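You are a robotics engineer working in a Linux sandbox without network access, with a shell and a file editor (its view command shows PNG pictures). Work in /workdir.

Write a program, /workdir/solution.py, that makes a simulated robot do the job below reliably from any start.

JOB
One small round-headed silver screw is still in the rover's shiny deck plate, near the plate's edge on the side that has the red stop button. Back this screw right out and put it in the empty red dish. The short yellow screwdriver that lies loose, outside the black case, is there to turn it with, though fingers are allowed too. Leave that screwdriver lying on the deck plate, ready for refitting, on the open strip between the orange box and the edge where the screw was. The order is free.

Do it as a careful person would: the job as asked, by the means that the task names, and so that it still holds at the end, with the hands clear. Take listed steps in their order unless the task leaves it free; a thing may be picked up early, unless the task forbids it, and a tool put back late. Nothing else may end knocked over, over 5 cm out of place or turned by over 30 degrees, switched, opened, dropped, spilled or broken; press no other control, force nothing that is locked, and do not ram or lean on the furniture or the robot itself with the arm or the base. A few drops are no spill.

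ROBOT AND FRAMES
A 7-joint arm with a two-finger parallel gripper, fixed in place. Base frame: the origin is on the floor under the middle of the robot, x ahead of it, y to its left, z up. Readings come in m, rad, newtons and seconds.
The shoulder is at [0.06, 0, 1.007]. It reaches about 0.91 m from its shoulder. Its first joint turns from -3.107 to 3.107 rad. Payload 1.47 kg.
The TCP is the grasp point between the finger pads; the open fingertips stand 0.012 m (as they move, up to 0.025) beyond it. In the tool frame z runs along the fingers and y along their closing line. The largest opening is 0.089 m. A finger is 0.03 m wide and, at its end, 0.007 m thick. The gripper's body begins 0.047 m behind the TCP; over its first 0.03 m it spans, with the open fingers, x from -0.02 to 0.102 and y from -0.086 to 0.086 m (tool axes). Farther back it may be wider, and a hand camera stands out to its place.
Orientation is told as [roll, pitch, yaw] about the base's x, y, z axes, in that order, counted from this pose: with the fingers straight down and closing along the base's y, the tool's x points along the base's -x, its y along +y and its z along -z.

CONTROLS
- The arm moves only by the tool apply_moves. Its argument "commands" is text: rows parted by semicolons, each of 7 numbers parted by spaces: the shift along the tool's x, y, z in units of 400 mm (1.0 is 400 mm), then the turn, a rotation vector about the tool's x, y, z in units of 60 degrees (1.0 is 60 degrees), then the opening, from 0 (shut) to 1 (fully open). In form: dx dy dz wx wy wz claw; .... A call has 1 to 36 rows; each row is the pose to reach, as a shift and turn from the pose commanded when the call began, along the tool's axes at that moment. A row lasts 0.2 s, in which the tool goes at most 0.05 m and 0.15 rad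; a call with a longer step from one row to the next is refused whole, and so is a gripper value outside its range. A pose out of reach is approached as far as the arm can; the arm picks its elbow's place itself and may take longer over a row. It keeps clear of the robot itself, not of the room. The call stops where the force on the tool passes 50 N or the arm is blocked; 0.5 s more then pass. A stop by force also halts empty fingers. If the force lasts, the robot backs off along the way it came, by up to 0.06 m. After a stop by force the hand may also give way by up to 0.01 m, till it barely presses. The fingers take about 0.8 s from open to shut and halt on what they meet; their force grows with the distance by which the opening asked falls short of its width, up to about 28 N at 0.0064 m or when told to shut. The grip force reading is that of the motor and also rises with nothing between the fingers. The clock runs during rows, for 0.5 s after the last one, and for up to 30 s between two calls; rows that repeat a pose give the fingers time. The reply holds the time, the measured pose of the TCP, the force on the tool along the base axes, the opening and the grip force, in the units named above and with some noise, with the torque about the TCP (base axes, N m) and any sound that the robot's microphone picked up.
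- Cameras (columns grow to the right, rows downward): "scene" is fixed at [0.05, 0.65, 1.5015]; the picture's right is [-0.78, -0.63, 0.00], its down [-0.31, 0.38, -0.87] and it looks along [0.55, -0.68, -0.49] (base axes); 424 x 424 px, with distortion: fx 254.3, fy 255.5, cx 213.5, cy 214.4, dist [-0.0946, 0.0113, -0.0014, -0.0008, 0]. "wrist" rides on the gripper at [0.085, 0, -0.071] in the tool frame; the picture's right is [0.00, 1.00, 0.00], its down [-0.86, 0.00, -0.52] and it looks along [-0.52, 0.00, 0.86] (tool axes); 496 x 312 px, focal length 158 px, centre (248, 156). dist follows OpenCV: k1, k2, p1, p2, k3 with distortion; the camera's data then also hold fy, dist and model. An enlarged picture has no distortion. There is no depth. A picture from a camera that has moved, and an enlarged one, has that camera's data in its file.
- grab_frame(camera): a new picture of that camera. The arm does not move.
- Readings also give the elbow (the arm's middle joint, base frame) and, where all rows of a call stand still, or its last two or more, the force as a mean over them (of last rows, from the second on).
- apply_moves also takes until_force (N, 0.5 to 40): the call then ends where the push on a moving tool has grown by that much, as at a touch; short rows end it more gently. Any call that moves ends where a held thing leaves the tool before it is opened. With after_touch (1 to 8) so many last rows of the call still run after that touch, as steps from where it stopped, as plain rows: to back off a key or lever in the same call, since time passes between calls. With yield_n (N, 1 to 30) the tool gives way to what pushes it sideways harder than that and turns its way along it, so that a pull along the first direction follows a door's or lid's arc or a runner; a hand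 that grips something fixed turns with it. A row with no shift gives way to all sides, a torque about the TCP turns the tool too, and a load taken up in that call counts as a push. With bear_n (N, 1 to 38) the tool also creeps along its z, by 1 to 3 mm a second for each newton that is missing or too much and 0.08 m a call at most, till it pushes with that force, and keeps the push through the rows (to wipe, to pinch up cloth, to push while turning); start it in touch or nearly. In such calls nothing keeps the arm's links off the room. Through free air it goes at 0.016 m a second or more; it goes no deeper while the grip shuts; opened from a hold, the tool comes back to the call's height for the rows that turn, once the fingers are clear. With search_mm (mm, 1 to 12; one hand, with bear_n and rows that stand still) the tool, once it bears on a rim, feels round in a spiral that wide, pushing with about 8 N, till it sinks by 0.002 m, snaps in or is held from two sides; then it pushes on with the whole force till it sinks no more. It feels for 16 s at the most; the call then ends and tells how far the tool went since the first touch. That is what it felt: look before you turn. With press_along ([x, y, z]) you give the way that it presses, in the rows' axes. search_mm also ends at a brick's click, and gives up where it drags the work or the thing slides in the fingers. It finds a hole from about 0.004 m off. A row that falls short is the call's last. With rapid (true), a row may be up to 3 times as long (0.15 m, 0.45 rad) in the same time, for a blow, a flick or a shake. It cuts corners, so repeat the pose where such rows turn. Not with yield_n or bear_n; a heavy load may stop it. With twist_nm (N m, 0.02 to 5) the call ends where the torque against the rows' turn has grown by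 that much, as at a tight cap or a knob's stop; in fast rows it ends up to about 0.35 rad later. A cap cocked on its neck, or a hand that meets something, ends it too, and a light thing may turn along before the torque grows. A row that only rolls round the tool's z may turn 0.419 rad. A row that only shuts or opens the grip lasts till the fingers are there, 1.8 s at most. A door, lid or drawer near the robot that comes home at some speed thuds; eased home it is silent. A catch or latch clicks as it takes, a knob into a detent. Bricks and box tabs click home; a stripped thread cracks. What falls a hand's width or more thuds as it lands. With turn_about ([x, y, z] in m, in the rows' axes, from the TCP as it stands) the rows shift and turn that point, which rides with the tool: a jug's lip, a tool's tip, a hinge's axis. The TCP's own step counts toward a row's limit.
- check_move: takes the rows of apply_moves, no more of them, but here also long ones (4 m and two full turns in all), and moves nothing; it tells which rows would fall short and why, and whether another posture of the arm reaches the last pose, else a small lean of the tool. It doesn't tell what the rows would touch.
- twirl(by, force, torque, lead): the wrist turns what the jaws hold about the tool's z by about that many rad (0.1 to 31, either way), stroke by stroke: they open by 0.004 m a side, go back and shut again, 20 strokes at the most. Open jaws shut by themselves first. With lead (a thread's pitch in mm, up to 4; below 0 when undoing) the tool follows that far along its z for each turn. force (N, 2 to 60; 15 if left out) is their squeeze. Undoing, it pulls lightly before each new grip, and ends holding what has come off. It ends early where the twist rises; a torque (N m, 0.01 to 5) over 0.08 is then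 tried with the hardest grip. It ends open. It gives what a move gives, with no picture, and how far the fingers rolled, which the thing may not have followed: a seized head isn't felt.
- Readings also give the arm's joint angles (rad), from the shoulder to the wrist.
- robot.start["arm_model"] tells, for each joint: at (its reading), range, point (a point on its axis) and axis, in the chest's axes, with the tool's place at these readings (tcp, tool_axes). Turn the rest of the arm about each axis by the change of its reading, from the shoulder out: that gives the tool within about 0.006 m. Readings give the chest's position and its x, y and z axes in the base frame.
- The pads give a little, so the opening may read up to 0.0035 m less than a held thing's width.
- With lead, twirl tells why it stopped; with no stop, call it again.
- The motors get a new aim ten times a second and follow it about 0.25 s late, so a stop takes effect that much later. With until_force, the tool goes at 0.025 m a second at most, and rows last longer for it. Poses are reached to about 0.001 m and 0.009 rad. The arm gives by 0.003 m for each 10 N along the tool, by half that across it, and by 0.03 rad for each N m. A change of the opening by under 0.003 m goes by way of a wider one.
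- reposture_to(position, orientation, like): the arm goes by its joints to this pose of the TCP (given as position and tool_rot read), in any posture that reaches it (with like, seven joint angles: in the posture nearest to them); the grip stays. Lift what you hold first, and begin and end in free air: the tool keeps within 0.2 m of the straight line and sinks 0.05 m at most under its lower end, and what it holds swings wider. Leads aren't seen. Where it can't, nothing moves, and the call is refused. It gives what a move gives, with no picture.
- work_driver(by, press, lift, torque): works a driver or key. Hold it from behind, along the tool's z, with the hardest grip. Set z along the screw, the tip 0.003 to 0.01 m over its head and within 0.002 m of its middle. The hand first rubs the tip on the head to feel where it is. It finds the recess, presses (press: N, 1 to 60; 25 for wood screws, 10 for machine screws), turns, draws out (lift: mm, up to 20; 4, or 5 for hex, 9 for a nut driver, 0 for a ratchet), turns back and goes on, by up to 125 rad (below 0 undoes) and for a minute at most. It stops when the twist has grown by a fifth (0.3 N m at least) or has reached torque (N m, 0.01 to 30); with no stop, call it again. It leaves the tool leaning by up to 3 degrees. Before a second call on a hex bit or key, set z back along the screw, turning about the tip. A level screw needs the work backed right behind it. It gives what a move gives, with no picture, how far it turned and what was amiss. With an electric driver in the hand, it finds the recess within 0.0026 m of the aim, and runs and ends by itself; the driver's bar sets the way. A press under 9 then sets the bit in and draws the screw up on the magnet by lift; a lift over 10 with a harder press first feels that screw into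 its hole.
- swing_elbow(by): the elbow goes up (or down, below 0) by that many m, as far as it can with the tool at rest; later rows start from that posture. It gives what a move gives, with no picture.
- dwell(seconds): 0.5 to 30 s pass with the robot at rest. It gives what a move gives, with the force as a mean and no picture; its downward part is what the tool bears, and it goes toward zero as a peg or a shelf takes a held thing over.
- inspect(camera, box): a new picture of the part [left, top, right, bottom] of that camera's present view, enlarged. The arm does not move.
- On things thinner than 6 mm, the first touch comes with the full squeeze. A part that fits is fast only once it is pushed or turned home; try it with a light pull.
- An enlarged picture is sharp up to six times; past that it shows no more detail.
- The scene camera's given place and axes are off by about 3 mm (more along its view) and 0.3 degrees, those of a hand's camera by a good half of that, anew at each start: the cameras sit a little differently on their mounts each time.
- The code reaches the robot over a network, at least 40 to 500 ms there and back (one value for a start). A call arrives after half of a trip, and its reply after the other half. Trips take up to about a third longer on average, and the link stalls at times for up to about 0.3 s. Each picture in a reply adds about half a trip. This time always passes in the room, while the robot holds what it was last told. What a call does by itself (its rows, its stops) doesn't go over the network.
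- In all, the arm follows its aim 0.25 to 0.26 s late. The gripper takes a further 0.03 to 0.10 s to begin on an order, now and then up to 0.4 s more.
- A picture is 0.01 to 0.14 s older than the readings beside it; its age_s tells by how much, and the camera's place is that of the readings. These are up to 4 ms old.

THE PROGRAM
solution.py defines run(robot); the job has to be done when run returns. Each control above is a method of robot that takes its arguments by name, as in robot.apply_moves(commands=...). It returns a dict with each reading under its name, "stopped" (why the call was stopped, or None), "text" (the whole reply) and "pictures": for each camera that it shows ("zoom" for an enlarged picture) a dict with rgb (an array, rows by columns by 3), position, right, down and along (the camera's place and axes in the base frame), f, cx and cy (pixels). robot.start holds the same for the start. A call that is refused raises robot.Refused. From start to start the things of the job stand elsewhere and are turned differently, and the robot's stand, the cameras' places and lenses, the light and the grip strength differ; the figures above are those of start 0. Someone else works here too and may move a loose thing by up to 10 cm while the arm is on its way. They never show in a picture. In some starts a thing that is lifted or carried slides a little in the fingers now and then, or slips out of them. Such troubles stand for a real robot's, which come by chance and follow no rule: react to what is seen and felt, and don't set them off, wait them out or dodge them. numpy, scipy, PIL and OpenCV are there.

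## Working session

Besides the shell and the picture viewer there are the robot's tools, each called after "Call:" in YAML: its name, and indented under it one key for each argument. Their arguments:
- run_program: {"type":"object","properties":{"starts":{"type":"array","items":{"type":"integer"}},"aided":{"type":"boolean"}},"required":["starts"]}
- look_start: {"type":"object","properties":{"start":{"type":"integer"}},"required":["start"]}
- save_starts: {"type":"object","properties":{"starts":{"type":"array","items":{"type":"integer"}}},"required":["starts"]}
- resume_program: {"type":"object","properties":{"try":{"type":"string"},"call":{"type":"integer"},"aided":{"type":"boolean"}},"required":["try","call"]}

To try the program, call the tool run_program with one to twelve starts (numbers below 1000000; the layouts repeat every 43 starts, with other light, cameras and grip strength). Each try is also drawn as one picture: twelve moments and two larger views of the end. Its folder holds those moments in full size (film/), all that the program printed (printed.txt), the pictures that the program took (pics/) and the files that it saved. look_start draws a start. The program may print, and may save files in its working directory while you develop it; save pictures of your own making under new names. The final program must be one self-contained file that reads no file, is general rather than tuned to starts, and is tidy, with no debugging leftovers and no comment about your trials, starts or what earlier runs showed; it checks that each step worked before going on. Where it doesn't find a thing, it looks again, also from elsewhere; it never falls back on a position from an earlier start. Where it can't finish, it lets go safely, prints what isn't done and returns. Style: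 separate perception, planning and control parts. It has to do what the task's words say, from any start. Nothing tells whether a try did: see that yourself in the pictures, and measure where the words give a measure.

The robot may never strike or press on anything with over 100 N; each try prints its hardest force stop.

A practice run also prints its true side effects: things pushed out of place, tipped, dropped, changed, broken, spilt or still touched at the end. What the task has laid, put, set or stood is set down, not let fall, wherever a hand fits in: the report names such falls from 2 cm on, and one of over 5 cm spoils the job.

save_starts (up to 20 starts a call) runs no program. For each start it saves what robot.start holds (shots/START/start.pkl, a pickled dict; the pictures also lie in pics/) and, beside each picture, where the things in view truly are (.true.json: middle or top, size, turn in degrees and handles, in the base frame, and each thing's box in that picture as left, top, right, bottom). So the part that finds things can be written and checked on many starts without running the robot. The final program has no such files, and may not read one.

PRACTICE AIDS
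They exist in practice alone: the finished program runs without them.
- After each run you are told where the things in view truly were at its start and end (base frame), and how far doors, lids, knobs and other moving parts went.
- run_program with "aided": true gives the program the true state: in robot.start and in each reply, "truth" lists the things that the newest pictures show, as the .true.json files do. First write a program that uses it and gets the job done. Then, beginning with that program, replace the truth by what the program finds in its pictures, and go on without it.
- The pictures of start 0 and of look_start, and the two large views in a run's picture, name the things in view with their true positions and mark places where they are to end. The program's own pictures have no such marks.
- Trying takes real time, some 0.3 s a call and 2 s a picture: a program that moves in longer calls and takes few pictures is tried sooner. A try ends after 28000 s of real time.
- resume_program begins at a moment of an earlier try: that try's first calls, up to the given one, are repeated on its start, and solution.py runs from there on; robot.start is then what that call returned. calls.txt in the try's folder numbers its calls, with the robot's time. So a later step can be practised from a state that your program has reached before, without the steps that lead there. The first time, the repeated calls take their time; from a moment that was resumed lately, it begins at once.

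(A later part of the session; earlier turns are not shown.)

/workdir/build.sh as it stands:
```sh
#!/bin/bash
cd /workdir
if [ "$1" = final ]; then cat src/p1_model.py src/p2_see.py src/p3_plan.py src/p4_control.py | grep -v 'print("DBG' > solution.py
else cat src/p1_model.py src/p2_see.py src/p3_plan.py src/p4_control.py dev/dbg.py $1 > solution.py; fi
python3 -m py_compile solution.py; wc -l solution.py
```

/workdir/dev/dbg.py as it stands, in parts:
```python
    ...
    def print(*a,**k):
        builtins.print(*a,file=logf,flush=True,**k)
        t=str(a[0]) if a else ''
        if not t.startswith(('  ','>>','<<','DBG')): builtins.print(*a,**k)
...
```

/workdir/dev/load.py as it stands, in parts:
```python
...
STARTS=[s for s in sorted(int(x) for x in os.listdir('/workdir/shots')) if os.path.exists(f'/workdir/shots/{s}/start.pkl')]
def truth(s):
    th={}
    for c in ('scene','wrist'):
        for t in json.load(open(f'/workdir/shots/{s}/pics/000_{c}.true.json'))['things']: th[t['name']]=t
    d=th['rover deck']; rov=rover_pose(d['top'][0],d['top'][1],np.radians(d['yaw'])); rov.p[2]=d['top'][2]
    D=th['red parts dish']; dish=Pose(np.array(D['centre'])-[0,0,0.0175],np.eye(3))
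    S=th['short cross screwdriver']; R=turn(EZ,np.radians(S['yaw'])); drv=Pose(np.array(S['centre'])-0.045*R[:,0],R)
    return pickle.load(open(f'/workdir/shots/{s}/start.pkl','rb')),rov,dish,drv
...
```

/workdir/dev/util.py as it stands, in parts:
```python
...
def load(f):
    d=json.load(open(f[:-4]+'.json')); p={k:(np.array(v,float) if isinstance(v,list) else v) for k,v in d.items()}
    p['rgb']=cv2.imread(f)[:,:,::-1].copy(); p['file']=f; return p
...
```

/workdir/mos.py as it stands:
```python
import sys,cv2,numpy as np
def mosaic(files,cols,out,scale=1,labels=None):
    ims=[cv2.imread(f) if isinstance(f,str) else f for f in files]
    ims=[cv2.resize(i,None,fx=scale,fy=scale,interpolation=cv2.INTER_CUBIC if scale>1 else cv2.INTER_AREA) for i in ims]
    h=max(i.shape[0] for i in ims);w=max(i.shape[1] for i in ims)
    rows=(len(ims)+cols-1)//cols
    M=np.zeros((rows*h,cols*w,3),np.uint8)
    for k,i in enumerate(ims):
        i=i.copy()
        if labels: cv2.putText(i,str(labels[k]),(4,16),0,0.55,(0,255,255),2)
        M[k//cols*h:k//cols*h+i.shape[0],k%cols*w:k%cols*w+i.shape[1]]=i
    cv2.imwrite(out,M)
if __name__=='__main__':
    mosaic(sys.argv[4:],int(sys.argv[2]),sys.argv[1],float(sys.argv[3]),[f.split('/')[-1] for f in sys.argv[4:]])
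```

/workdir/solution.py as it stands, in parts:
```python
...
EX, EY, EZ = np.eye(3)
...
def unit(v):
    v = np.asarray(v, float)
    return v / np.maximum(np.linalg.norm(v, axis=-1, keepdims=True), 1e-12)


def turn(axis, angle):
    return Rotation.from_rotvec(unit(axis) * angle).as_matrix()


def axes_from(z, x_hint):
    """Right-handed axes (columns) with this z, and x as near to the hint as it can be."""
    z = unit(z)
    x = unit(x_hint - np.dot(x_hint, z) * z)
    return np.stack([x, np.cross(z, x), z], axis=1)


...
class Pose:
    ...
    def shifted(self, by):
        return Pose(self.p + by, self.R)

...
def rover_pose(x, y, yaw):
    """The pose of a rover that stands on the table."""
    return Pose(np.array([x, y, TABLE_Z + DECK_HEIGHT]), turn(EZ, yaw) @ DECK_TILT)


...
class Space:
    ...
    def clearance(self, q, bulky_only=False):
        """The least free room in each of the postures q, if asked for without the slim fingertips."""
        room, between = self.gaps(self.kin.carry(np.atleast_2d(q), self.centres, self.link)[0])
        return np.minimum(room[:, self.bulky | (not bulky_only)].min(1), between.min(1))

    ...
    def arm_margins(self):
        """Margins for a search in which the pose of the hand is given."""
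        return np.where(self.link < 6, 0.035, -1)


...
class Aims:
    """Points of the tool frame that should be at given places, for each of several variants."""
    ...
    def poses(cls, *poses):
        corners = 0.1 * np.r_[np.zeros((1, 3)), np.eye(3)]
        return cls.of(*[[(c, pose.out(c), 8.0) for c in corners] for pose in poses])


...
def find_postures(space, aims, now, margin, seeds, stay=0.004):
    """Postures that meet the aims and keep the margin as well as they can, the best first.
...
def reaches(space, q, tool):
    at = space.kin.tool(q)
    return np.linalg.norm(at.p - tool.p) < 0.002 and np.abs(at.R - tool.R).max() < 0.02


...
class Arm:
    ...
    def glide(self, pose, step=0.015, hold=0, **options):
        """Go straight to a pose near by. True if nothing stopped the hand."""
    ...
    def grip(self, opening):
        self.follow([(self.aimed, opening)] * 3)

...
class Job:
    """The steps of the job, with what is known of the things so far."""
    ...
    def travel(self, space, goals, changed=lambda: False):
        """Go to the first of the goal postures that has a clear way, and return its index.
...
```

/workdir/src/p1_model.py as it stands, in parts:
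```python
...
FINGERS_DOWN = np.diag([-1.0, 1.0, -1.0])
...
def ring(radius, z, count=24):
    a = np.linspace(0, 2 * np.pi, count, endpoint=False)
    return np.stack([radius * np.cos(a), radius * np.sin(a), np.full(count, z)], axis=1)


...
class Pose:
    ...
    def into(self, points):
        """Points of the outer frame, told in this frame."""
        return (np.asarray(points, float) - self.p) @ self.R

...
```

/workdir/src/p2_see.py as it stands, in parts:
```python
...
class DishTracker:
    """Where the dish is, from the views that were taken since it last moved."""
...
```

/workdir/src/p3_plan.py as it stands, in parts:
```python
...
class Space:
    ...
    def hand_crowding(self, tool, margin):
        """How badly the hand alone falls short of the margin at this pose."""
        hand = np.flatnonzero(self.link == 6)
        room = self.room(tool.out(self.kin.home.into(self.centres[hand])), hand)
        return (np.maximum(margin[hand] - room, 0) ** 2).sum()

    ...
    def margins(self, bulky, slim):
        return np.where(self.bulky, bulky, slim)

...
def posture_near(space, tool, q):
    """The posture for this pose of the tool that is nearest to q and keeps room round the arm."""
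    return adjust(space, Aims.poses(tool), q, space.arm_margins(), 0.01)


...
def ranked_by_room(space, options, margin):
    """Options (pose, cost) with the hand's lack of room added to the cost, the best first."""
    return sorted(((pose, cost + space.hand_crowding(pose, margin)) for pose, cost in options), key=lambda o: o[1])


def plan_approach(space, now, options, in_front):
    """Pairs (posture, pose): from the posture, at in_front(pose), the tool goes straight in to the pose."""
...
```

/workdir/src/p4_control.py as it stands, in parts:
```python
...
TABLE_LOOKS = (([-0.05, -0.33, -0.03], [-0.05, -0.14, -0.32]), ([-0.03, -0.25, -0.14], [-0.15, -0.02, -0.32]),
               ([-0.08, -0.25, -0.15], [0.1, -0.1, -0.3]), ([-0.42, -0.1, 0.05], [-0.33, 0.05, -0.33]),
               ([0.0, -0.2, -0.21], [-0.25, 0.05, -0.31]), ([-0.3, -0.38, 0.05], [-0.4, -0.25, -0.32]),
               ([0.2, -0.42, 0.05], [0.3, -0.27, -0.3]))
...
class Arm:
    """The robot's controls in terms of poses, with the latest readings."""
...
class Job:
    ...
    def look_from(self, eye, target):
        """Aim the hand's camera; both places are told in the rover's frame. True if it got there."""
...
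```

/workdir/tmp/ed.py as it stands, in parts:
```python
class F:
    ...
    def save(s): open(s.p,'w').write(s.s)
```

View /workdir/tmp/m.png

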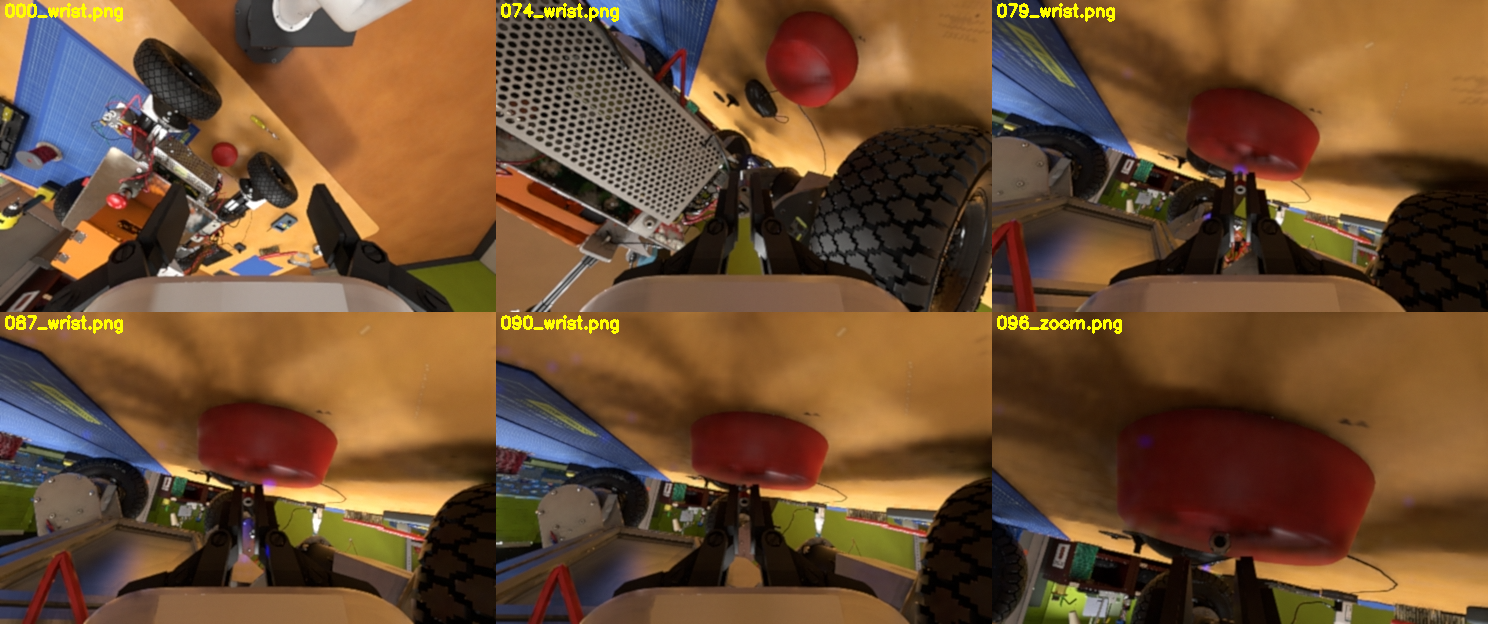

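```bash
cd /workdir && cat > tmp/tl.py <<'E'
exec(open('/workdir/dev/load.py').read())
for s in STARTS:
    th={}
    for c in ('scene','wrist'):
        for t in json.load(open(f'/workdir/shots/{s}/pics/000_{c}.true.json'))['things']: th[t['name']]=t
    try:
        st,rov,dish,drv=truth(s)
    except Exception as e: print(s,'x',e); continue
    D=th['red parts dish']; S=th['short cross screwdriver']
    print(s,'dish',rov.into(D['centre']).round(3),D['tilt'],D['foot_top_z'],'drv',rov.into(S['centre']).round(3),S['tilt'],'shoulder',rov.into([0.06,0,1.007]).round(3))
print(json.load(open('/workdir/shots/22/pics/000_scene.true.json')).keys())
E
python3 tmp/tl.py; python3 -c "
from PIL import Image
im=Image.open('runs/028_start20/film.png'); im.crop((0,600,1280,1000)).save('tmp/m.png')"
```

```text
0 dish [ 0.085 -0.079 -0.29 ] 0 [0.753, 0.788] drv [-0.035 -0.209 -0.303] 0 shoulder [ 0.032 -0.658 -0.033]
1 dish [-0.038 -0.14  -0.299] 0 [0.75, 0.785] drv [-0.081 -0.333 -0.301] 0 shoulder [ 0.033 -0.608 -0.034]
2 dish [-0.165  0.001 -0.311] 0 [0.752, 0.788] drv [-0.044 -0.333 -0.299] 0 shoulder [ 0.034 -0.559 -0.036]
3 dish [-0.142 -0.028 -0.308] 3 [0.749, 0.791] drv [-0.06  -0.327 -0.3  ] 0 shoulder [-0.306 -0.617 -0.058]
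4 dish [ 0.038 -0.062 -0.295] 2 [0.749, 0.789] drv [-0.113 -0.205 -0.309] 0 shoulder [ 0.084 -0.608 -0.031]
5 dish [-0.036 -0.141 -0.299] 0 [0.75, 0.785] drv [-0.147 -0.338 -0.306] 0 shoulder [ 0.083 -0.658 -0.029]
6 dish [ 0.03  -0.097 -0.293] 2 [0.749, 0.79] drv [-0.093 -0.327 -0.301] 0 shoulder [ 0.034 -0.626 -0.033]
7 dish [-0.037 -0.199 -0.297] 0 [0.75, 0.785] drv [-0.032 -0.325 -0.298] 0 shoulder [ 0.092 -0.576 -0.032]
8 dish [-0.039 -0.147 -0.299] 0 [0.75, 0.785] drv [-0.101 -0.321 -0.303] 0 shoulder [ 0.033 -0.658 -0.032]
9 dish [ 0.047 -0.213 -0.29 ] 0 [0.75, 0.785] drv [-0.074 -0.229 -0.305] 0 shoulder [-0.173 -0.626 -0.048]
10 dish [-0.227 -0.072 -0.315] 0 [0.75, 0.785] drv [-0.062 -0.328 -0.3  ] 0 shoulder [-0.175 -0.626 -0.048]
11 dish [-0.327  0.08  -0.326] 2 [0.749, 0.789] drv [-0.113 -0.2   -0.309] 0 shoulder [ 0.033 -0.608 -0.034]
12 dish [ 0.153 -0.258 -0.27 ] 24 [0.74, 0.833] drv [-0.044 -0.357 -0.307] 0 shoulder [ 0.144 -0.67  -0.033]
14 dish [ 0.122 -0.155 -0.247] 68 [0.725, 0.889] drv [-0.1   -0.238 -0.306] 0 shoulder [ 0.029 -0.659 -0.033]
15 dish [ 0.037 -0.179 -0.291] 0 [0.75, 0.785] drv [-0.076 -0.326 -0.3  ] 0 shoulder [ 0.063 -0.609 -0.031]
16 dish [-0.013 -0.219 -0.294] 0 [0.75, 0.785] drv [-0.06  -0.328 -0.3  ] 0 shoulder [ 0.023 -0.618 -0.035]
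17 dish [ 0.057 -0.207 -0.29 ] 0 [0.75, 0.785] drv [-0.11  -0.221 -0.308] 0 shoulder [ 0.083 -0.608 -0.031]
18 dish [-0.026 -0.169 -0.297] 0 [0.75, 0.785] drv [-0.086 -0.353 -0.301] 0 shoulder [ 0.034 -0.558 -0.036]
19 dish [-0.001 -0.219 -0.293] 0 [0.75, 0.785] drv [-0.06  -0.328 -0.3  ] 0 shoulder [ 0.073 -0.618 -0.031]
20 dish [-0.045 -0.139 -0.3  ] 0 [0.75, 0.785] drv [-0.106 -0.313 -0.304] 0 shoulder [ 0.033 -0.608 -0.034]
21 dish [ 0.018 -0.224 -0.292] 0 [0.75, 0.785] drv [ 0.014 -0.346 -0.294] 0 shoulder [-0.206 -0.718 -0.047]
22 dish [-0.007 -0.014 -0.302] 180 [0.75, 0.785] drv [-0.062 -0.329 -0.3  ] 0 shoulder [ 0.081 -0.609 -0.031]
23 dish [ 0.043 -0.204 -0.291] 0 [0.75, 0.785] drv [-0.048 -0.339 -0.299] 0 shoulder [ 0.083 -0.608 -0.031]
24 dish [-0.084 -0.09  -0.304] 180 [0.75, 0.785] drv [-0.124 -0.314 -0.305] 0 shoulder [ 0.089 -0.626 -0.03 ]
25 dish [ 0.009 -0.227 -0.292] 0 [0.75, 0.785] drv [-0.046 -0.354 -0.298] 0 shoulder [-0.009 -0.576 -0.039]
dict_keys(['time_s', 'things'])
```

View /workdir/tmp/m.png

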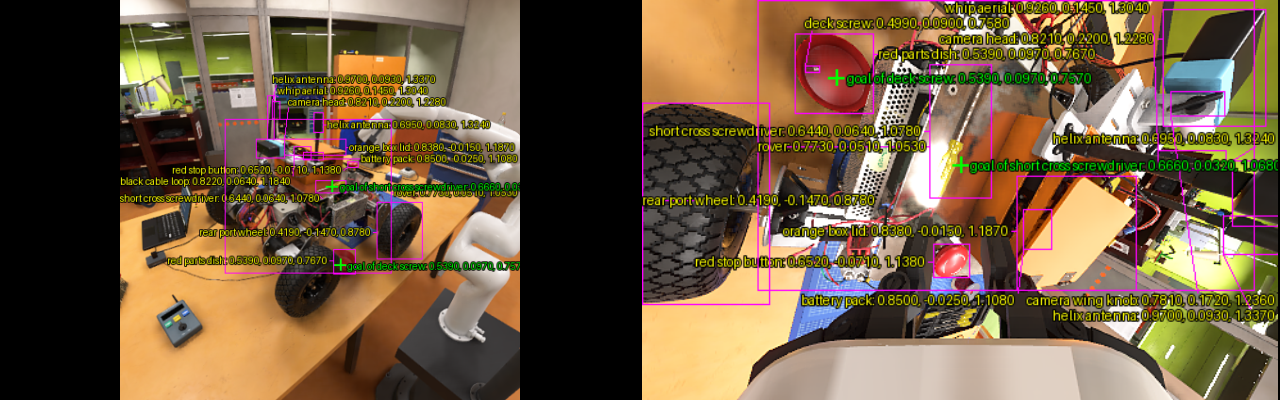

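```bash
cd /workdir && cp solution.py tmp/final_028.py && rm -rf src_v3 && cp -r src src_v3 && cat > tmp/exp1.py <<'E'


def _run(robot):
    th={t['name']:t for t in robot.start['truth']}
    job=Job(robot); arm=job.arm
    d=th['rover deck']; job.rover=rover_pose(d['top'][0],d['top'][1],np.radians(d['yaw'])); job.rover.p[2]=d['top'][2]
    D=th['red parts dish']; c=np.array(D['centre']); rov=job.rover
    Rz=turn(EZ,np.radians(d['yaw'])); ex,ey=Rz[:,0],Rz[:,1]
    def go(poses,w=0.02):
        space=job.space(w)
        f=[f for f in find_postures(space,Aims.poses(*poses),arm.q,space.arm_margins(),200) if reaches(space,f.q,poses[f.variant])]
        print('DBG',[(x.variant,round(x.cost,4),space.clearance(x.q)) for x in f[:6]])
        job.travel(space,[x.q for x in f[:6]])
    def show():
        r=robot.grab_frame(camera='wrist')
        print('dish',[(rov.into(t['centre']).round(3),t['tilt']) for t in r['truth'] if 'dish' in t['name']],arm.width,arm.force)
    if D['tilt']<10:
        arm.grip(0.03)
        p=c-0.057*ey; p[2]=0.87
        go([Pose(p,axes_from(-EZ,s*ex)) for s in (1,-1)],0.03)
        arm.glide(arm.aimed.shifted(-0.085*EZ),step=0.005,until_force=3); arm.grip(0.0); show()
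        arm.glide(arm.aimed.shifted(0.02*EZ)); arm.glide(arm.aimed.shifted(-0.075*ey))
        arm.glide(arm.aimed.shifted(-0.03*EZ),step=0.002,until_force=3); arm.grip(0.03); arm.glide(arm.aimed.shifted(0.1*EZ)); show()
        return
    arm.grip(0.0)
    z=unit(ey*np.cos(0.6)-EZ*np.sin(0.6))
    tip=c-0.01*ey; tip[2]=0.80
    go([Pose(tip-0.024*z,axes_from(z,EZ)),Pose(tip-0.024*z,axes_from(z,ex)),Pose(tip-0.024*z,axes_from(z,-ex))])
    arm.glide(arm.aimed.shifted(-0.03*EZ),step=0.002,until_force=2.5); show()
    arm.glide(arm.aimed.shifted(-0.14*ey+0.03*ex),step=0.006); show()
    arm.glide(arm.aimed.shifted(0.03*EZ)); show()
E
./build.sh tmp/exp1.py
```

```text
1982 solution.py
```

Call:
run_program:
  starts: [16,24]
  aided: true

```text
start 16: the program ran to its end; ended at 21 s after 12 calls; force stops 0; side effects: none; picture: runs/030_start16/film.png
truly, at the start (base frame, m): deck screw middle [0.153, -0.566, 1.073], turned -180.0 degrees; red parts dish middle [0.114, -0.409, 0.767], turned -118.0 degrees; short cross screwdriver middle [0.162, -0.3, 0.76], turned 180.0 degrees; rover deck top [0.081, -0.616, 1.068], turned -180.0 degrees; helix antenna middle [0.132, -0.645, 1.324], turned -180.0 degrees; rear port wheel middle [-0.098, -0.369, 0.878], turned to -4.7 degrees (shut 0.0, open 360.0)
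truly, at the end (base frame, m): red parts dish middle [0.114, -0.409, 0.767], turned -118.0 degrees; short cross screwdriver middle [0.162, -0.3, 0.76], turned 180.0 degrees; rover deck top [0.081, -0.616, 1.068], turned -180.0 degrees; rear port wheel middle [-0.098, -0.369, 0.878], turned to -4.7 degrees (shut 0.0, open 360.0); front port wheel middle [0.37, -0.419, 0.878], turned to 2.3 degrees (shut 0.0, open 360.0)
truly, parts that move: rear port wheel turns from 0 (shut) to 360 (open) degrees: -4.7 at the start, -4.7 to -4.7 on the way, -4.7 at the end; front port wheel turns from 0 (shut) to 360 (open) degrees: 2.3 at the start, 2.3 to 2.3 on the way, 2.3 at the end; mouse scroll wheel turns from 0 (shut) to 360 (open) degrees: 0 at the start, 0 to 0 on the way, 0 at the end
dish [(array([-0.013, -0.219, -0.294]), 0)] 0.0001 [ 1.14 -0.05  0.31]
dish [(array([-0.013, -0.219, -0.294]), 0)] 0.0302 [0.9 0.6 0.4]

start 24: the program ran to its end; ended at 23 s after 12 calls; force stops 0; side effects: none; picture: runs/030_start24/film.png
truly, at the start (base frame, m): red parts dish middle [0.582, -0.25, 0.767], turned 28.0 degrees; short cross screwdriver middle [0.452, -0.064, 0.76], turned 50.0 degrees; rover deck top [0.563, -0.38, 1.068], turned -135.0 degrees; helix antenna middle [0.62, -0.364, 1.324], turned -135.0 degrees; red stop button middle [0.48, -0.442, 1.138], slid to 0.0 (shut 0.0, open 0.006)
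truly, at the end (base frame, m): red parts dish middle [0.604, -0.246, 0.767], turned 21.0 degrees; short cross screwdriver middle [0.452, -0.064, 0.76], turned 50.0 degrees; rover deck top [0.563, -0.38, 1.068], turned -135.0 degrees; front port wheel middle [0.628, -0.036, 0.878], turned to 2.1 degrees (shut 0.0, open 360.0); rear port wheel middle [0.262, -0.331, 0.878], turned to -3.2 degrees (shut 0.0, open 360.0); computer mouse middle [0.721, -0.349, 0.769], turned -151.0 degrees; rover middle [0.652, -0.442, 1.053], turned -135.0 degrees; red stop button middle [0.48, -0.442, 1.138], slid to 0.0 (shut 0.0, open 0.006)
truly, parts that move: red stop button slides from 0 (shut) to 6 (open) mm: 0 at the start, 0 to 0 on the way, 0 at the end; orange box lid turns from 6 (shut) to 118 (open) degrees: 5.8 at the start, 5.8 to 5.8 on the way, 5.8 at the end; rear port wheel turns from 0 (shut) to 360 (open) degrees: -3.2 at the start, -3.2 to -3.2 on the way, -3.2 at the end; camera head turns from 0 (shut) to 50 (open) degrees: -0 at the start, -0 to -0 on the way, -0 at the end; battery isolator knob turns from 0 (shut) to 90 (open) degrees: 90 at the start, 90 to 90 on the way, 90 at the end; front port wheel turns from 0 (shut) to 360 (open) degrees: 2.1 at the start, 2.1 to 2.1 on the way, 2.1 at the end; mouse scroll wheel turns from 0 (shut) to 360 (open) degrees: 0 at the start, 0 to 0 on the way, 0 at the end
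dish [] 0.0002 [0.3 1.1 0.2]
dish [(array([-0.103, -0.078, -0.306]), 180)] 0.0002 [0.2 1.2 0.1]
dish [(array([-0.103, -0.078, -0.306]), 180)] 0.0002 [0.  0.  0.1]
```

```bash
cd /workdir && cut -c1-220 runs/030_start16/log.txt; echo; cut -c1-220 runs/030_start24/log.txt
```

```text
      TRUE deck screw [-0.072 -0.05   0.002] yaw 0 tilt 5 | red parts  [-0.013 -0.219 -0.294] yaw 62 tilt 0 | short cros [-0.06  -0.328 -0.3  ] yaw 0 tilt 0 | rover deck [0. 0. 0.] yaw 0 tilt None
  #1 apply t=1.9 [ 0.0031 -0.2945  0.2   ] q [-1.56 -0.34 -0.    1.52 -0.    1.96  1.58] F [0.6, -0.7, -0.7] w 0.0299   
DBG [(np.int64(0), np.float64(0.0), array([-0.0048])), (np.int64(0), np.float64(0.0), array([-0.0048])), (np.int64(0), np.float64(0.0), array([-0.0048])), (np.int64(0), np.float64(0.0001), array([-0.0048])), (np.int64(0)
  #2 repos t=6.1 [-0.0546 -0.2503 -0.1579] q [-1.46 -0.27  0.12  2.53  0.03  0.8   1.7 ] F [-0.2, -0.1, -0.5] w 0.0299 dq 0.00  
      TRUE computer m [-0.111  0.079 -0.311] yaw -16 tilt 0
  #3 repos t=7.0 [-0.0194 -0.2715 -0.1892] q [-1.5  -0.24  0.08  2.59  0.03  0.78  1.7 ] F [0.1, 0.7, -0.9] w 0.0299 dq 0.00  
  #4 apply t=8.2 [-0.0196 -0.2716 -0.1938] q [-1.5  -0.22  0.08  2.6   0.02  0.76  1.71] F [1.4, 0.1, -0.3] w 0.0299  stopped in row 3: the force on the tool changed by as much as was aske 
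  #5 apply t=9.8 [-0.0194 -0.2722 -0.1933] q [-1.5  -0.23  0.08  2.6   0.02  0.77  1.71] F [1.2, -0.1, 0.1] w 0.0001   
  #6 grab_fr
dish [(array([-0.013, -0.219, -0.294]), 0)] 0.0001 [ 1.14 -0.05  0.31]
  #7 apply t=11.1 [-0.0202 -0.271  -0.1735] q [-1.49 -0.27  0.07  2.57  0.02  0.84  1.7 ] F [0.1, 0.1, 0.5] w 0.0001   
  #8 apply t=12.9 [-0.0216 -0.3463 -0.1705] q [-1.45 -0.56  0.08  2.8   0.05  0.9   1.72] F [-0.6, -0.1, -1.2] w 0.0001   
  #9 apply t=16.7 [-0.02   -0.3474 -0.1999] q [-1.45 -0.49  0.08  2.84  0.05  0.78  1.73] F [-0.7, 0.3, -0.5] w 0.0001   
  #10 apply t=18.4 [-0.0201 -0.3475 -0.1999] q [-1.45 -0.49  0.08  2.84  0.05  0.78  1.73] F [-0.1, -0.2, 0.6] w 0.0302   
  #11 apply t=20.4 [-0.025  -0.3426 -0.0999] q [-1.45 -0.66  0.06  2.65  0.04  1.16  1.72] F [0.9, 0.6, 0.4] w 0.0302   
  #12 grab_fr
dish [(array([-0.013, -0.219, -0.294]), 0)] 0.0302 [0.9 0.6 0.4]

      TRUE red parts  [-0.084 -0.09  -0.304] yaw 163 tilt 180 | short cros [-0.124 -0.314 -0.305] yaw -175 tilt 0 | rover deck [0. 0. 0.] yaw 0 tilt None
  #1 apply t=2.2 [ 0.0052 -0.3534  0.2726] q [-0.62 -0.29  0.04  1.21  0.02  2.22  2.57] F [-0.3, 0.1, 1.1] w 0.0002   
DBG [(np.int64(0), np.float64(0.0002), array([-0.0016])), (np.int64(0), np.float64(0.0002), array([-0.0016])), (np.int64(0), np.float64(0.0002), array([-0.0016])), (np.int64(2), np.float64(0.0002), array([-0.0446])), (np
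  #2 repos t=7.0 [ 0.0157 -0.1517  0.1481] q [-0.56 -0.3   0.33  2.11 -1.23  1.31  2.58] F [-0.3, -0.7, 0.1] w 0.0002 dq 0.03  
  #3 repos t=8.6 [-0.1137 -0.1849 -0.033 ] q [-0.44 -0.26  0.42  2.54 -1.75  0.95  2.6 ] F [0.1, 1.3, -0.3] w 0.0002 dq 0.03  
      TRUE computer m [-0.112  0.078 -0.311] yaw -16 tilt 0
  #4 repos t=9.9 [-0.0384 -0.1818 -0.1665] q [-0.53 -0.05  0.29  2.61 -1.98  0.81  2.61] F [-0.3, 0.3, -0.4] w 0.0002 dq 0.07  
  #5 repos t=11.6 [-0.0375 -0.1592 -0.2686] q [-0.7   0.27  0.3   2.45 -2.32  0.62  2.6 ] F [-0.4, -0.4, -1.0] w 0.0002 dq 0.01  
  #6 repos t=12.8 [-0.0884 -0.1182 -0.2567] q [-0.68  0.35  0.33  2.29 -2.36  0.6   2.6 ] F [-0.9, -0.1, 0.7] w 0.0002 dq 0.02  
      TRUE red parts  [-0.104 -0.069 -0.306] yaw 156 tilt 180
  #7 apply t=14.5 [-0.0873 -0.1181 -0.2595] q [-0.68  0.36  0.33  2.29 -2.37  0.6   2.61] F [0.3, 1.1, 0.2] w 0.0002  stopped in row 4: the force on the tool changed by as much as was aske 
  #8 grab_fr
dish [] 0.0002 [0.3 1.1 0.2]
  #9 apply t=20.6 [-0.0579 -0.2588 -0.2517] q [-0.61  0.01  0.4   2.76 -2.34  0.68  2.81] F [0.2, 1.2, 0.1] w 0.0002   
      TRUE red parts  [-0.103 -0.078 -0.306] yaw 156 tilt 180
  #10 grab_fr
dish [(array([-0.103, -0.078, -0.306]), 180)] 0.0002 [0.2 1.2 0.1]
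  #11 apply t=22.7 [-0.0599 -0.2576 -0.2215] q [-0.62 -0.12  0.39  2.76 -2.27  0.57  2.73] F [0.0, 0.0, 0.1] w 0.0002   
  #12 grab_fr
dish [(array([-0.103, -0.078, -0.306]), 180)] 0.0002 [0.  0.  0.1]
```

```bash
cd /workdir && python3 - <<'E'
s=open('tmp/exp1.py').read()
a=s.index("    if D['tilt']<10:")
s=s[:a]+'''    job.dish.pose=Pose(np.r_[c[:2],0.75],np.eye(3)) if D['tilt']<10 else Pose(np.r_[c[:2],0.785],FINGERS_DOWN)
    arm.grip(0.0)
    if D['tilt']<10:
        p=c-0.02*ey; p[2]=0.84
        go([Pose(p,axes_from(unit(-EZ+k*ey),-ey+EZ)) for k in (0.2,0.4,0.6)])
        arm.glide(arm.aimed.shifted(-0.055*EZ),step=0.005,until_force=3); show()
        arm.glide(arm.aimed.shifted(-0.11*ey),step=0.006); arm.glide(arm.aimed.shifted(0.06*EZ)); show()
        return
    tip=c+0.0*ey; tip[2]=0.80
    go([Pose(tip-0.024*z,axes_from(z,h)) for a in (0.4,0.55,0.7) for z in [unit(ey*np.cos(a)-EZ*np.sin(a))] for h in (EZ,ex,-ex)])
    arm.glide(arm.aimed.shifted(-0.03*EZ),step=0.002,until_force=2.5); show()
    arm.glide(arm.aimed.shifted(-0.14*ey+0.03*ex),step=0.006,until_force=10); show()
    arm.glide(arm.aimed.shifted(0.03*EZ)); show()
'''
open('tmp/exp1.py','w').write(s)
E
./build.sh tmp/exp1.py
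```

```text
1980 solution.py
```

Call:
run_program:
  starts: [8,24]
  aided: true

```text
start 8: the program ran to its end; ended at 21 s after 8 calls; force stops 0; side effects: spare dish was pushed out of place; picture: runs/031_start8/film.png
truly, at the start (base frame, m): red parts dish middle [0.581, 0.091, 0.767], turned -38.0 degrees; short cross screwdriver middle [0.407, 0.153, 0.76], turned 47.0 degrees; rover deck top [0.716, 0.031, 1.068], turned -90.0 degrees
truly, at the end (base frame, m): red parts dish middle [0.494, 0.091, 0.767], turned -38.0 degrees; short cross screwdriver middle [0.407, 0.153, 0.76], turned 47.0 degrees; rover deck top [0.716, 0.031, 1.068], turned -90.0 degrees; front port wheel middle [0.519, 0.32, 0.878], turned to 2.3 degrees (shut 0.0, open 360.0); rear port wheel middle [0.469, -0.148, 0.878], turned to -4.7 degrees (shut 0.0, open 360.0); computer mouse middle [0.807, 0.163, 0.769], turned -106.0 degrees; rover middle [0.823, 0.05, 1.053], turned -90.0 degrees; red stop button middle [0.702, -0.071, 1.138], slid to 0.0 (shut 0.0, open 0.006)
truly, parts that move: front port wheel turns from 0 (shut) to 360 (open) degrees: 2.3 at the start, 2.3 to 2.3 on the way, 2.3 at the end; rear port wheel turns from 0 (shut) to 360 (open) degrees: -4.7 at the start, -4.7 to -4.7 on the way, -4.7 at the end; red stop button slides from 0 (shut) to 6 (open) mm: 0 at the start, 0 to 0 on the way, 0 at the end; black cable loop slides from 0 (shut) to 18 (open) mm: -0 at the start, -0 to -0 on the way, -0 at the end; camera wing knob turns from -90 (shut) to 0 (open) degrees: -0 at the start, -0 to -0 on the way, -0 at the end
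dish [(array([-0.039, -0.147, -0.299]), 0)] 0.0 [-0.8 -1.2 -0.2]
dish [(array([-0.039, -0.234, -0.295]), 0)] 0.0 [0.1 0.7 0. ]

start 24: the program ran to its end; ended at 24 s after 11 calls; force stops 0; side effects: none; picture: runs/031_start24/film.png
truly, at the start (base frame, m): red parts dish middle [0.582, -0.25, 0.767], turned 28.0 degrees; short cross screwdriver middle [0.452, -0.064, 0.76], turned 50.0 degrees; rover deck top [0.563, -0.38, 1.068], turned -135.0 degrees; helix antenna middle [0.62, -0.364, 1.324], turned -135.0 degrees; red stop button middle [0.48, -0.442, 1.138], slid to 0.0 (shut 0.0, open 0.006)
truly, at the end (base frame, m): red parts dish middle [0.571, -0.242, 0.767], turned 28.0 degrees; short cross screwdriver middle [0.452, -0.064, 0.76], turned 50.0 degrees; rover deck top [0.563, -0.38, 1.068], turned -135.0 degrees; front port wheel middle [0.628, -0.036, 0.878], turned to 2.1 degrees (shut 0.0, open 360.0); rear port wheel middle [0.262, -0.331, 0.878], turned to -3.2 degrees (shut 0.0, open 360.0); computer mouse middle [0.721, -0.349, 0.769], turned -151.0 degrees; rover middle [0.652, -0.442, 1.053], turned -135.0 degrees; red stop button middle [0.48, -0.442, 1.138], slid to 0.0 (shut 0.0, open 0.006)
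truly, parts that move: red stop button slides from 0 (shut) to 6 (open) mm: 0 at the start, 0 to 0 on the way, 0 at the end; rear port wheel turns from 0 (shut) to 360 (open) degrees: -3.2 at the start, -3.2 to -3.2 on the way, -3.2 at the end; battery isolator knob turns from 0 (shut) to 90 (open) degrees: 90 at the start, 90 to 90 on the way, 90 at the end; front port wheel turns from 0 (shut) to 360 (open) degrees: 2.1 at the start, 2.1 to 2.1 on the way, 2.1 at the end; orange box lid turns from 6 (shut) to 118 (open) degrees: 5.8 at the start, 5.8 to 5.8 on the way, 5.8 at the end; mouse scroll wheel turns from 0 (shut) to 360 (open) degrees: 0 at the start, 0 to 0 on the way, 0 at the end
dish [] 0.0002 [-0.6 -0.8  0.1]
dish [(array([-0.082, -0.104, -0.304]), 180)] 0.0002 [-0.3  0.3 -0.6]
dish [(array([-0.082, -0.104, -0.304]), 180)] 0.0002 [0.  1.1 0.1]
```

```bash
cd /workdir && cut -c1-200 runs/031_start8/log.txt; echo; cut -c1-200 runs/031_start24/log.txt
```

```text
      TRUE red parts  [-0.039 -0.147 -0.299] yaw 52 tilt 0 | short cros [-0.101 -0.321 -0.303] yaw 137 tilt 0 | rover deck [0. 0. 0.] yaw 0 tilt None
  #1 apply t=2.3 [-0.3019 -0.4811  0.1865] q [ 1.08 -0.2   0.    1.39  0.    1.95 -2.05] F [0.3, -0.2, -0.8] w 0.0   
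DBG [(np.int64(1), np.float64(0.0001), array([0.0188])), (np.int64(0), np.float64(0.0001), array([-0.0008])), (np.int64(2), np.float64(0.0001), array([0.0361])), (np.int64(1), np.float64(0.0001), arra
  #2 repos t=7.1 [-0.0552 -0.198  -0.1278] q [ 0.44 -0.11 -0.19  2.34 -0.25  0.68 -2.55] F [-0.6, 0.3, 0.0] w 0.0 dq 0.10 like [ 0.34 -0.11 -0.09  2.34 -0.23  0.67 -2.57]  
      TRUE computer m [-0.111  0.079 -0.311] yaw -16 tilt 0
  #3 repos t=9.0 [-0.0445 -0.1643 -0.2252] q [ 0.19  0.16 -0.02  2.4  -0.28  0.22 -2.71] F [-0.6, -0.4, -0.1] w 0.0 dq 0.02  
  #4 apply t=12.2 [-0.0409 -0.1664 -0.2809] q [ 0.26  0.32 -0.12  2.4  -0.4   0.06 -2.59] F [-0.8, -1.2, -0.2] w 0.0   
  #5 grab_fr
dish [(array([-0.039, -0.147, -0.299]), 0)] 0.0 [-0.8 -1.2 -0.2]
  #6 apply t=17.9 [-0.0412 -0.2761 -0.2756] q [ 0.81  0.11 -0.72  2.7  -0.98 -0.04 -2.05] F [0.5, -0.6, 0.3] w 0.0   
      TRUE red parts  [-0.039 -0.233 -0.295] yaw 52 tilt 0
  #7 apply t=19.7 [-0.0453 -0.2745 -0.2154] q [ 0.87 -0.21 -0.72  2.73 -0.79  0.26 -2.28] F [0.1, 0.7, 0.0] w 0.0   
      TRUE red parts  [-0.039 -0.234 -0.295] yaw 52 tilt 0
  #8 grab_fr
dish [(array([-0.039, -0.234, -0.295]), 0)] 0.0 [0.1 0.7 0. ]

      TRUE red parts  [-0.084 -0.09  -0.304] yaw 163 tilt 180 | short cros [-0.124 -0.314 -0.305] yaw -175 tilt 0 | rover deck [0. 0. 0.] yaw 0 tilt None
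  #1 apply t=2.3 [ 0.0052 -0.3534  0.2726] q [-0.62 -0.29  0.04  1.21  0.02  2.22  2.57] F [-0.3, 0.1, 1.1] w 0.0002   
DBG [(np.int64(0), np.float64(0.0002), array([0.0023])), (np.int64(6), np.float64(0.0002), array([-0.0252])), (np.int64(3), np.float64(0.0002), array([-0.0049])), (np.int64(3), np.float64(0.0002), arr
  #2 repos t=8.1 [ 0.0404 -0.1876 -0.0156] q [-0.46 -0.03  0.35  2.29 -1.29  1.57  2.66] F [-0.4, -0.7, 0.1] w 0.0002 dq 0.11 like [-0.57 -0.03  0.46  2.29 -1.28  1.56  2.65]  
      TRUE computer m [-0.112  0.078 -0.311] yaw -16 tilt 0
  #3 repos t=9.8 [-0.0185 -0.1878 -0.1565] q [-0.6   0.1   0.52  2.6  -1.84  1.28  2.68] F [0.0, 0.9, 0.2] w 0.0002 dq 0.03  
  #4 repos t=11.5 [-0.0354 -0.1249 -0.2384] q [-0.79  0.33  0.45  2.48 -2.46  1.01  2.72] F [-0.3, 0.4, -0.5] w 0.0002 dq 0.04  
  #5 repos t=12.9 [-0.088  -0.1103 -0.2612] q [-0.8   0.45  0.5   2.36 -2.52  0.94  2.71] F [-0.4, -0.4, -1.0] w 0.0002 dq 0.01  
  #6 apply t=14.4 [-0.0873 -0.1104 -0.2625] q [-0.8   0.45  0.5   2.36 -2.52  0.95  2.71] F [-0.6, -0.8, 0.1] w 0.0002  stopped in row 3: the force on the tool changed by as much as was aske 
      TRUE red parts  [-0.085 -0.09  -0.304] yaw 163 tilt 180
  #7 grab_fr
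dish [] 0.0002 [-0.6 -0.8  0.1]
  #8 apply t=21.6 [-0.0581 -0.2508 -0.2548] q [-0.74  0.16  0.61  2.81 -2.39  1.07  2.91] F [-0.3, 0.3, -0.6] w 0.0002   
      TRUE red parts  [-0.082 -0.104 -0.304] yaw 163 tilt 180
  #9 grab_fr
dish [(array([-0.082, -0.104, -0.304]), 180)] 0.0002 [-0.3  0.3 -0.6]
  #10 apply t=23.5 [-0.06  -0.25  -0.225] q [-0.74 -0.01  0.62  2.82 -2.34  0.92  2.89] F [0.0, 1.1, 0.1] w 0.0002   
  #11 grab_fr
dish [(array([-0.082, -0.104, -0.304]), 180)] 0.0002 [0.  1.1 0.1]
```

```bash
cd /workdir && python3 - <<'E'
s=open('tmp/exp1.py').read()
a=s.index("    arm.glide(arm.aimed.shifted(-0.14*ey+0.03*ex)")
s=s[:a]+'''    arm.glide(arm.aimed.shifted(-0.002*EZ))
    for k in range(7):
        arm.glide(arm.aimed.shifted(-0.02*ey+0.008*ex),step=0.005,bear_n=3,press_along=(arm.aimed.R.T@-EZ).tolist()); arm.aimed=arm.at
    show()
    arm.glide(arm.aimed.shifted(0.04*EZ)); show()
    job.dish.pose=None
    job.look_from(*TABLE_LOOKS[0])
    r=robot.grab_frame(camera='wrist'); c=np.array([t for t in r['truth'] if 'dish' in t['name']][0]['centre']); c[2]=0.75
    job.dish.pose=Pose(np.r_[c[:2],0.785],FINGERS_DOWN); sp=job.space(0.089); sp.dish=None
    best=[]
    for u in ring(1,0,16):
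      for cam in (1,-1):
        # u: from the middle toward the gripped chord
        R=axes_from(-EZ,cam*u); P0=Pose(c+0.047*u+(0.035-0.011+0.025)*EZ,R)
        piv=c-0.063*u; ax=np.cross(u,EZ)
        seq=[Pose(piv+turn(ax,a)@(P0.p-piv)+0.004*EZ*(a>0)+u*0.04*a,turn(ax,a)@R) for a in np.radians([0,25,50,75,100])]
        if max(sp.hand_crowding(P,sp.margins(0.012,0.0)) for P in seq)>0: continue
        for f in find_postures(sp,Aims.poses(seq[-1]),arm.q,sp.arm_margins(),60)[:4]:
            q=f.q; cl=1
            for P in seq[::-1]:
                q=posture_near(sp,P,q); cl=min(cl,sp.clearance(q)[0] if reaches(sp,q,P) else -1)
            best.append((cl,q,seq))
    best.sort(key=lambda b:-b[0]); print('DBG',[round(b[0],3) for b in best])
    cl,q,seq=best[0]
    arm.grip(0.089); sp=job.space(0.089)
    job.travel(sp,[posture_near(sp,seq[0].shifted(0.04*EZ),q)])
    arm.glide(seq[0],step=0.003,until_force=3); show(); arm.grip(0.0); show()
    for P in seq[1:]:
        arm.glide(P); show()
    arm.grip(0.089); show(); arm.glide(arm.aimed.shifted(0.08*EZ)); show()
'''
open('tmp/exp1.py','w').write(s)
E
./build.sh tmp/exp1.py
```

```text
2008 solution.py
```

Call:
run_program:
  starts: [24]
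  aided: true

```text
start 24: the program ran to its end; ended at 39 s after 22 calls; force stops 0; side effects: spare dish was pushed out of place; picture: runs/032_start24/film.png
truly, at the start (base frame, m): red parts dish middle [0.582, -0.25, 0.767], turned 28.0 degrees; short cross screwdriver middle [0.452, -0.064, 0.76], turned 50.0 degrees; rover deck top [0.563, -0.38, 1.068], turned -135.0 degrees; helix antenna middle [0.62, -0.364, 1.324], turned -135.0 degrees; red stop button middle [0.48, -0.442, 1.138], slid to 0.0 (shut 0.0, open 0.006)
truly, at the end (base frame, m): red parts dish middle [0.445, -0.192, 0.767], turned 25.0 degrees; short cross screwdriver middle [0.452, -0.064, 0.76], turned 50.0 degrees; rover deck top [0.563, -0.38, 1.068], turned -135.0 degrees; front port wheel middle [0.628, -0.036, 0.878], turned to 2.1 degrees (shut 0.0, open 360.0); rear port wheel middle [0.262, -0.331, 0.878], turned to -3.2 degrees (shut 0.0, open 360.0); red stop button middle [0.48, -0.442, 1.138], slid to 0.0 (shut 0.0, open 0.006); rover middle [0.652, -0.442, 1.053], turned -135.0 degrees; computer mouse middle [0.721, -0.349, 0.769], turned -151.0 degrees
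truly, parts that move: red stop button slides from 0 (shut) to 6 (open) mm: 0 at the start, 0 to 0 on the way, 0 at the end; rear port wheel turns from 0 (shut) to 360 (open) degrees: -3.2 at the start, -3.2 to -3.2 on the way, -3.2 at the end; battery isolator knob turns from 0 (shut) to 90 (open) degrees: 90 at the start, 90 to 90 on the way, 90 at the end; front port wheel turns from 0 (shut) to 360 (open) degrees: 2.1 at the start, 2.1 to 2.1 on the way, 2.1 at the end; orange box lid turns from 6 (shut) to 118 (open) degrees: 5.8 at the start, 5.8 to 5.8 on the way, 5.8 at the end; mouse scroll wheel turns from 0 (shut) to 360 (open) degrees: 0 at the start, 0 to 0 on the way, 0 at the end
dish [] 0.0002 [-1.2 -0.3  1. ]
dish [] 0.0002 [0.8 0.1 3.4]
dish [(array([-0.029, -0.228, -0.295]), 180)] 0.0002 [ 0.3  0.4 -0.2]
CRASH Traceback (most recent call last):
  File "solution.py", line 1950, in run
    try: _run(Spy())
         ~~~~^^^^^^^
  File "solution.py", line 2002, in _run
    cl,q,seq=best[0]
             ~~~~^^^
IndexError: list index out of range
```

```bash
cd /workdir && cut -c1-200 runs/032_start24/log.txt | tail -60
```

```text
      TRUE red parts  [-0.084 -0.09  -0.304] yaw 163 tilt 180 | short cros [-0.124 -0.314 -0.305] yaw -175 tilt 0 | rover deck [0. 0. 0.] yaw 0 tilt None
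  #1 apply t=2.3 [ 0.0052 -0.3534  0.2726] q [-0.62 -0.29  0.04  1.21  0.02  2.22  2.57] F [-0.3, 0.1, 1.1] w 0.0002   
DBG [(np.int64(0), np.float64(0.0002), array([0.0023])), (np.int64(6), np.float64(0.0002), array([-0.0252])), (np.int64(3), np.float64(0.0002), array([-0.0049])), (np.int64(3), np.float64(0.0002), arr
  #2 repos t=7.8 [ 0.0403 -0.188  -0.0153] q [-0.46 -0.03  0.35  2.29 -1.28  1.57  2.66] F [-0.4, -0.6, 0.3] w 0.0002 dq 0.11 like [-0.57 -0.03  0.46  2.29 -1.28  1.56  2.65]  
      TRUE computer m [-0.112  0.078 -0.311] yaw -16 tilt 0
  #3 repos t=9.5 [-0.0189 -0.188  -0.1571] q [-0.62  0.1   0.56  2.6  -1.84  1.28  2.68] F [0.1, 1.0, 0.1] w 0.0002 dq 0.00  
  #4 repos t=11.2 [-0.035  -0.125  -0.2385] q [-0.8   0.33  0.45  2.48 -2.47  1.    2.72] F [-0.3, 0.9, -0.5] w 0.0002 dq 0.03  
  #5 repos t=12.4 [-0.0877 -0.1103 -0.2617] q [-0.77  0.44  0.47  2.36 -2.52  0.94  2.73] F [-0.3, -0.3, -0.9] w 0.0002 dq 0.04  
  #6 apply t=13.9 [-0.0875 -0.1109 -0.2625] q [-0.8   0.45  0.5   2.36 -2.53  0.95  2.72] F [-1.2, -0.3, 1.0] w 0.0002  stopped in row 3: the force on the tool changed by as much as was aske 
      TRUE red parts  [-0.085 -0.09  -0.304] yaw 163 tilt 180
  #7 grab_fr
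dish [] 0.0002 [-1.2 -0.3  1. ]
  #8 apply t=15.5 [-0.0877 -0.1104 -0.2626] q [-0.8   0.45  0.5   2.36 -2.53  0.95  2.72] F [-0.8, 0.3, 2.8] w 0.0002   
      TRUE red parts  [-0.085 -0.09  -0.304] yaw 162 tilt 180
  #9 apply t=17.6 [-0.0797 -0.1302 -0.2613] q [-0.81  0.4   0.51  2.44 -2.53  0.97  2.75] F [0.4, 1.1, 2.8] w 0.0002   
      TRUE red parts  [-0.077 -0.11  -0.303] yaw 162 tilt 180
  #10 apply t=19.4 [-0.0713 -0.1505 -0.26  ] q [-0.81  0.36  0.52  2.51 -2.53  0.99  2.79] F [-0.1, 0.7, 2.8] w 0.0002   
      TRUE red parts  [-0.07  -0.129 -0.302] yaw 162 tilt 180
  #11 apply t=21.3 [-0.064  -0.1702 -0.2586] q [-0.81  0.31  0.53  2.58 -2.53  1.    2.83] F [0.3, -0.1, 2.8] w 0.0002   
      TRUE red parts  [-0.061 -0.149 -0.3  ] yaw 162 tilt 180
  #12 apply t=23.2 [-0.0552 -0.1907 -0.2572] q [-0.81  0.26  0.54  2.65 -2.52  1.01  2.86] F [-0.2, 1.0, 1.8] w 0.0002   
      TRUE red parts  [-0.053 -0.169 -0.299] yaw 163 tilt 180
  #13 apply t=25.1 [-0.0476 -0.2098 -0.2559] q [-0.8   0.22  0.55  2.72 -2.52  1.03  2.89] F [0.6, -0.2, 2.0] w 0.0002   
      TRUE red parts  [-0.046 -0.187 -0.298] yaw 162 tilt 180
  #14 apply t=26.9 [-0.0399 -0.23   -0.2545] q [-0.79  0.17  0.56  2.78 -2.51  1.04  2.93] F [1.0, -0.1, 4.0] w 0.0002   
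  #15 apply t=28.8 [-0.0311 -0.2503 -0.253 ] q [-0.78  0.12  0.57  2.85 -2.49  1.05  2.96] F [0.8, 0.1, 3.4] w 0.0002   
      TRUE red parts  [-0.029 -0.228 -0.295] yaw 160 tilt 180
  #16 grab_fr
dish [] 0.0002 [0.8 0.1 3.4]
  #17 apply t=30.9 [-0.0345 -0.2486 -0.2138] q [-0.78 -0.11  0.57  2.86 -2.44  0.84  2.94] F [0.3, 0.4, -0.2] w 0.0002   
  #18 grab_fr
dish [(array([-0.029, -0.228, -0.295]), 180)] 0.0002 [ 0.3  0.4 -0.2]
>> look_from [-0.05, -0.33, -0.03] [-0.05, -0.14, -0.32]
  #19 repos t=35.7 [-0.0905 -0.3079 -0.1314] q [-0.23 -0.51  0.27  2.82 -1.15  0.68  2.59] F [-0.3, -0.3, 0.6] w 0.0002 dq 0.01  
  #20 repos t=36.8 [-0.0945 -0.3146 -0.1319] q [-0.21 -0.52  0.26  2.83 -1.1   0.66  2.58] F [0.2, 0.8, -0.4] w 0.0002 dq 0.01  
  #21 dwell t=38.2 [-0.0942 -0.3145 -0.1322] q [-0.21 -0.52  0.26  2.83 -1.1   0.66  2.58] F [-0.1, -1.1, -0.1] w 0.0002   
  #22 grab_fr
DBG []
CRASH Traceback (most recent call last):
  File "solution.py", line 1950, in run
    try: _run(Spy())
         ~~~~^^^^^^^
  File "solution.py", line 2002, in _run
    cl,q,seq=best[0]
             ~~~~^^^
IndexError: list index out of range
```

```bash
cd /workdir && cat > tmp/exp2.py <<'E'


def _run(robot):
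    st=dict(robot.start)
    job=Job.__new__(Job); job.arm=arm=Arm(robot); job.driver=job.load=None; job.dish,job.trail=DishTracker(),[]
    job.rover=rov=rover_pose(0.563,-0.38,np.radians(-135)); c=np.array([0.445,-0.192,0.75])
    Rz=turn(EZ,np.radians(-135)); ex,ey=Rz[:,0],Rz[:,1]
    def show():
        r=robot.grab_frame(camera='wrist')
        print('dish',[(rov.into(t['centre']).round(3),t['tilt']) for t in r['truth'] if 'dish' in t['name']],arm.width,arm.force)
    job.dish.pose=Pose(np.r_[c[:2],0.785],FINGERS_DOWN); sp=job.space(0.089); sp.dish=None
    opts=[]
    for u in ring(1,0,24):
      for cam in (1,-1):
        for rake in (0,0.25,-0.25):
          R=turn(np.cross(u,EZ),rake)@axes_from(-EZ,cam*u); P0=Pose(c+0.046*u+(0.035-0.012)*EZ-0.018*R[:,2],R)
          opts.append((P0,(0.02*rake)**2))
    opts=ranked_by_room(sp,opts,sp.margins(0.025,0.0)); print('DBG',[round(o[1],5) for o in opts[:12]])
    ap=plan_approach(sp,arm.q,opts[:10],lambda P:P.shifted(0.04*EZ))
    arm.grip(0.089); sp=job.space(0.089)
    P=ap[job.travel(sp,[q for q,_ in ap])][1]
    print('DBG',rov.into(P.p),rov.R.T@P.R)
    arm.glide(P,step=0.003,until_force=3); show(); arm.grip(0.0); show()
    arm.glide(P.shifted(0.03*EZ),step=0.004); show()
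    arm.glide(P.shifted(0.06*EZ),step=0.004); show()
E
./build.sh tmp/exp2.py
```

```text
1976 solution.py
```

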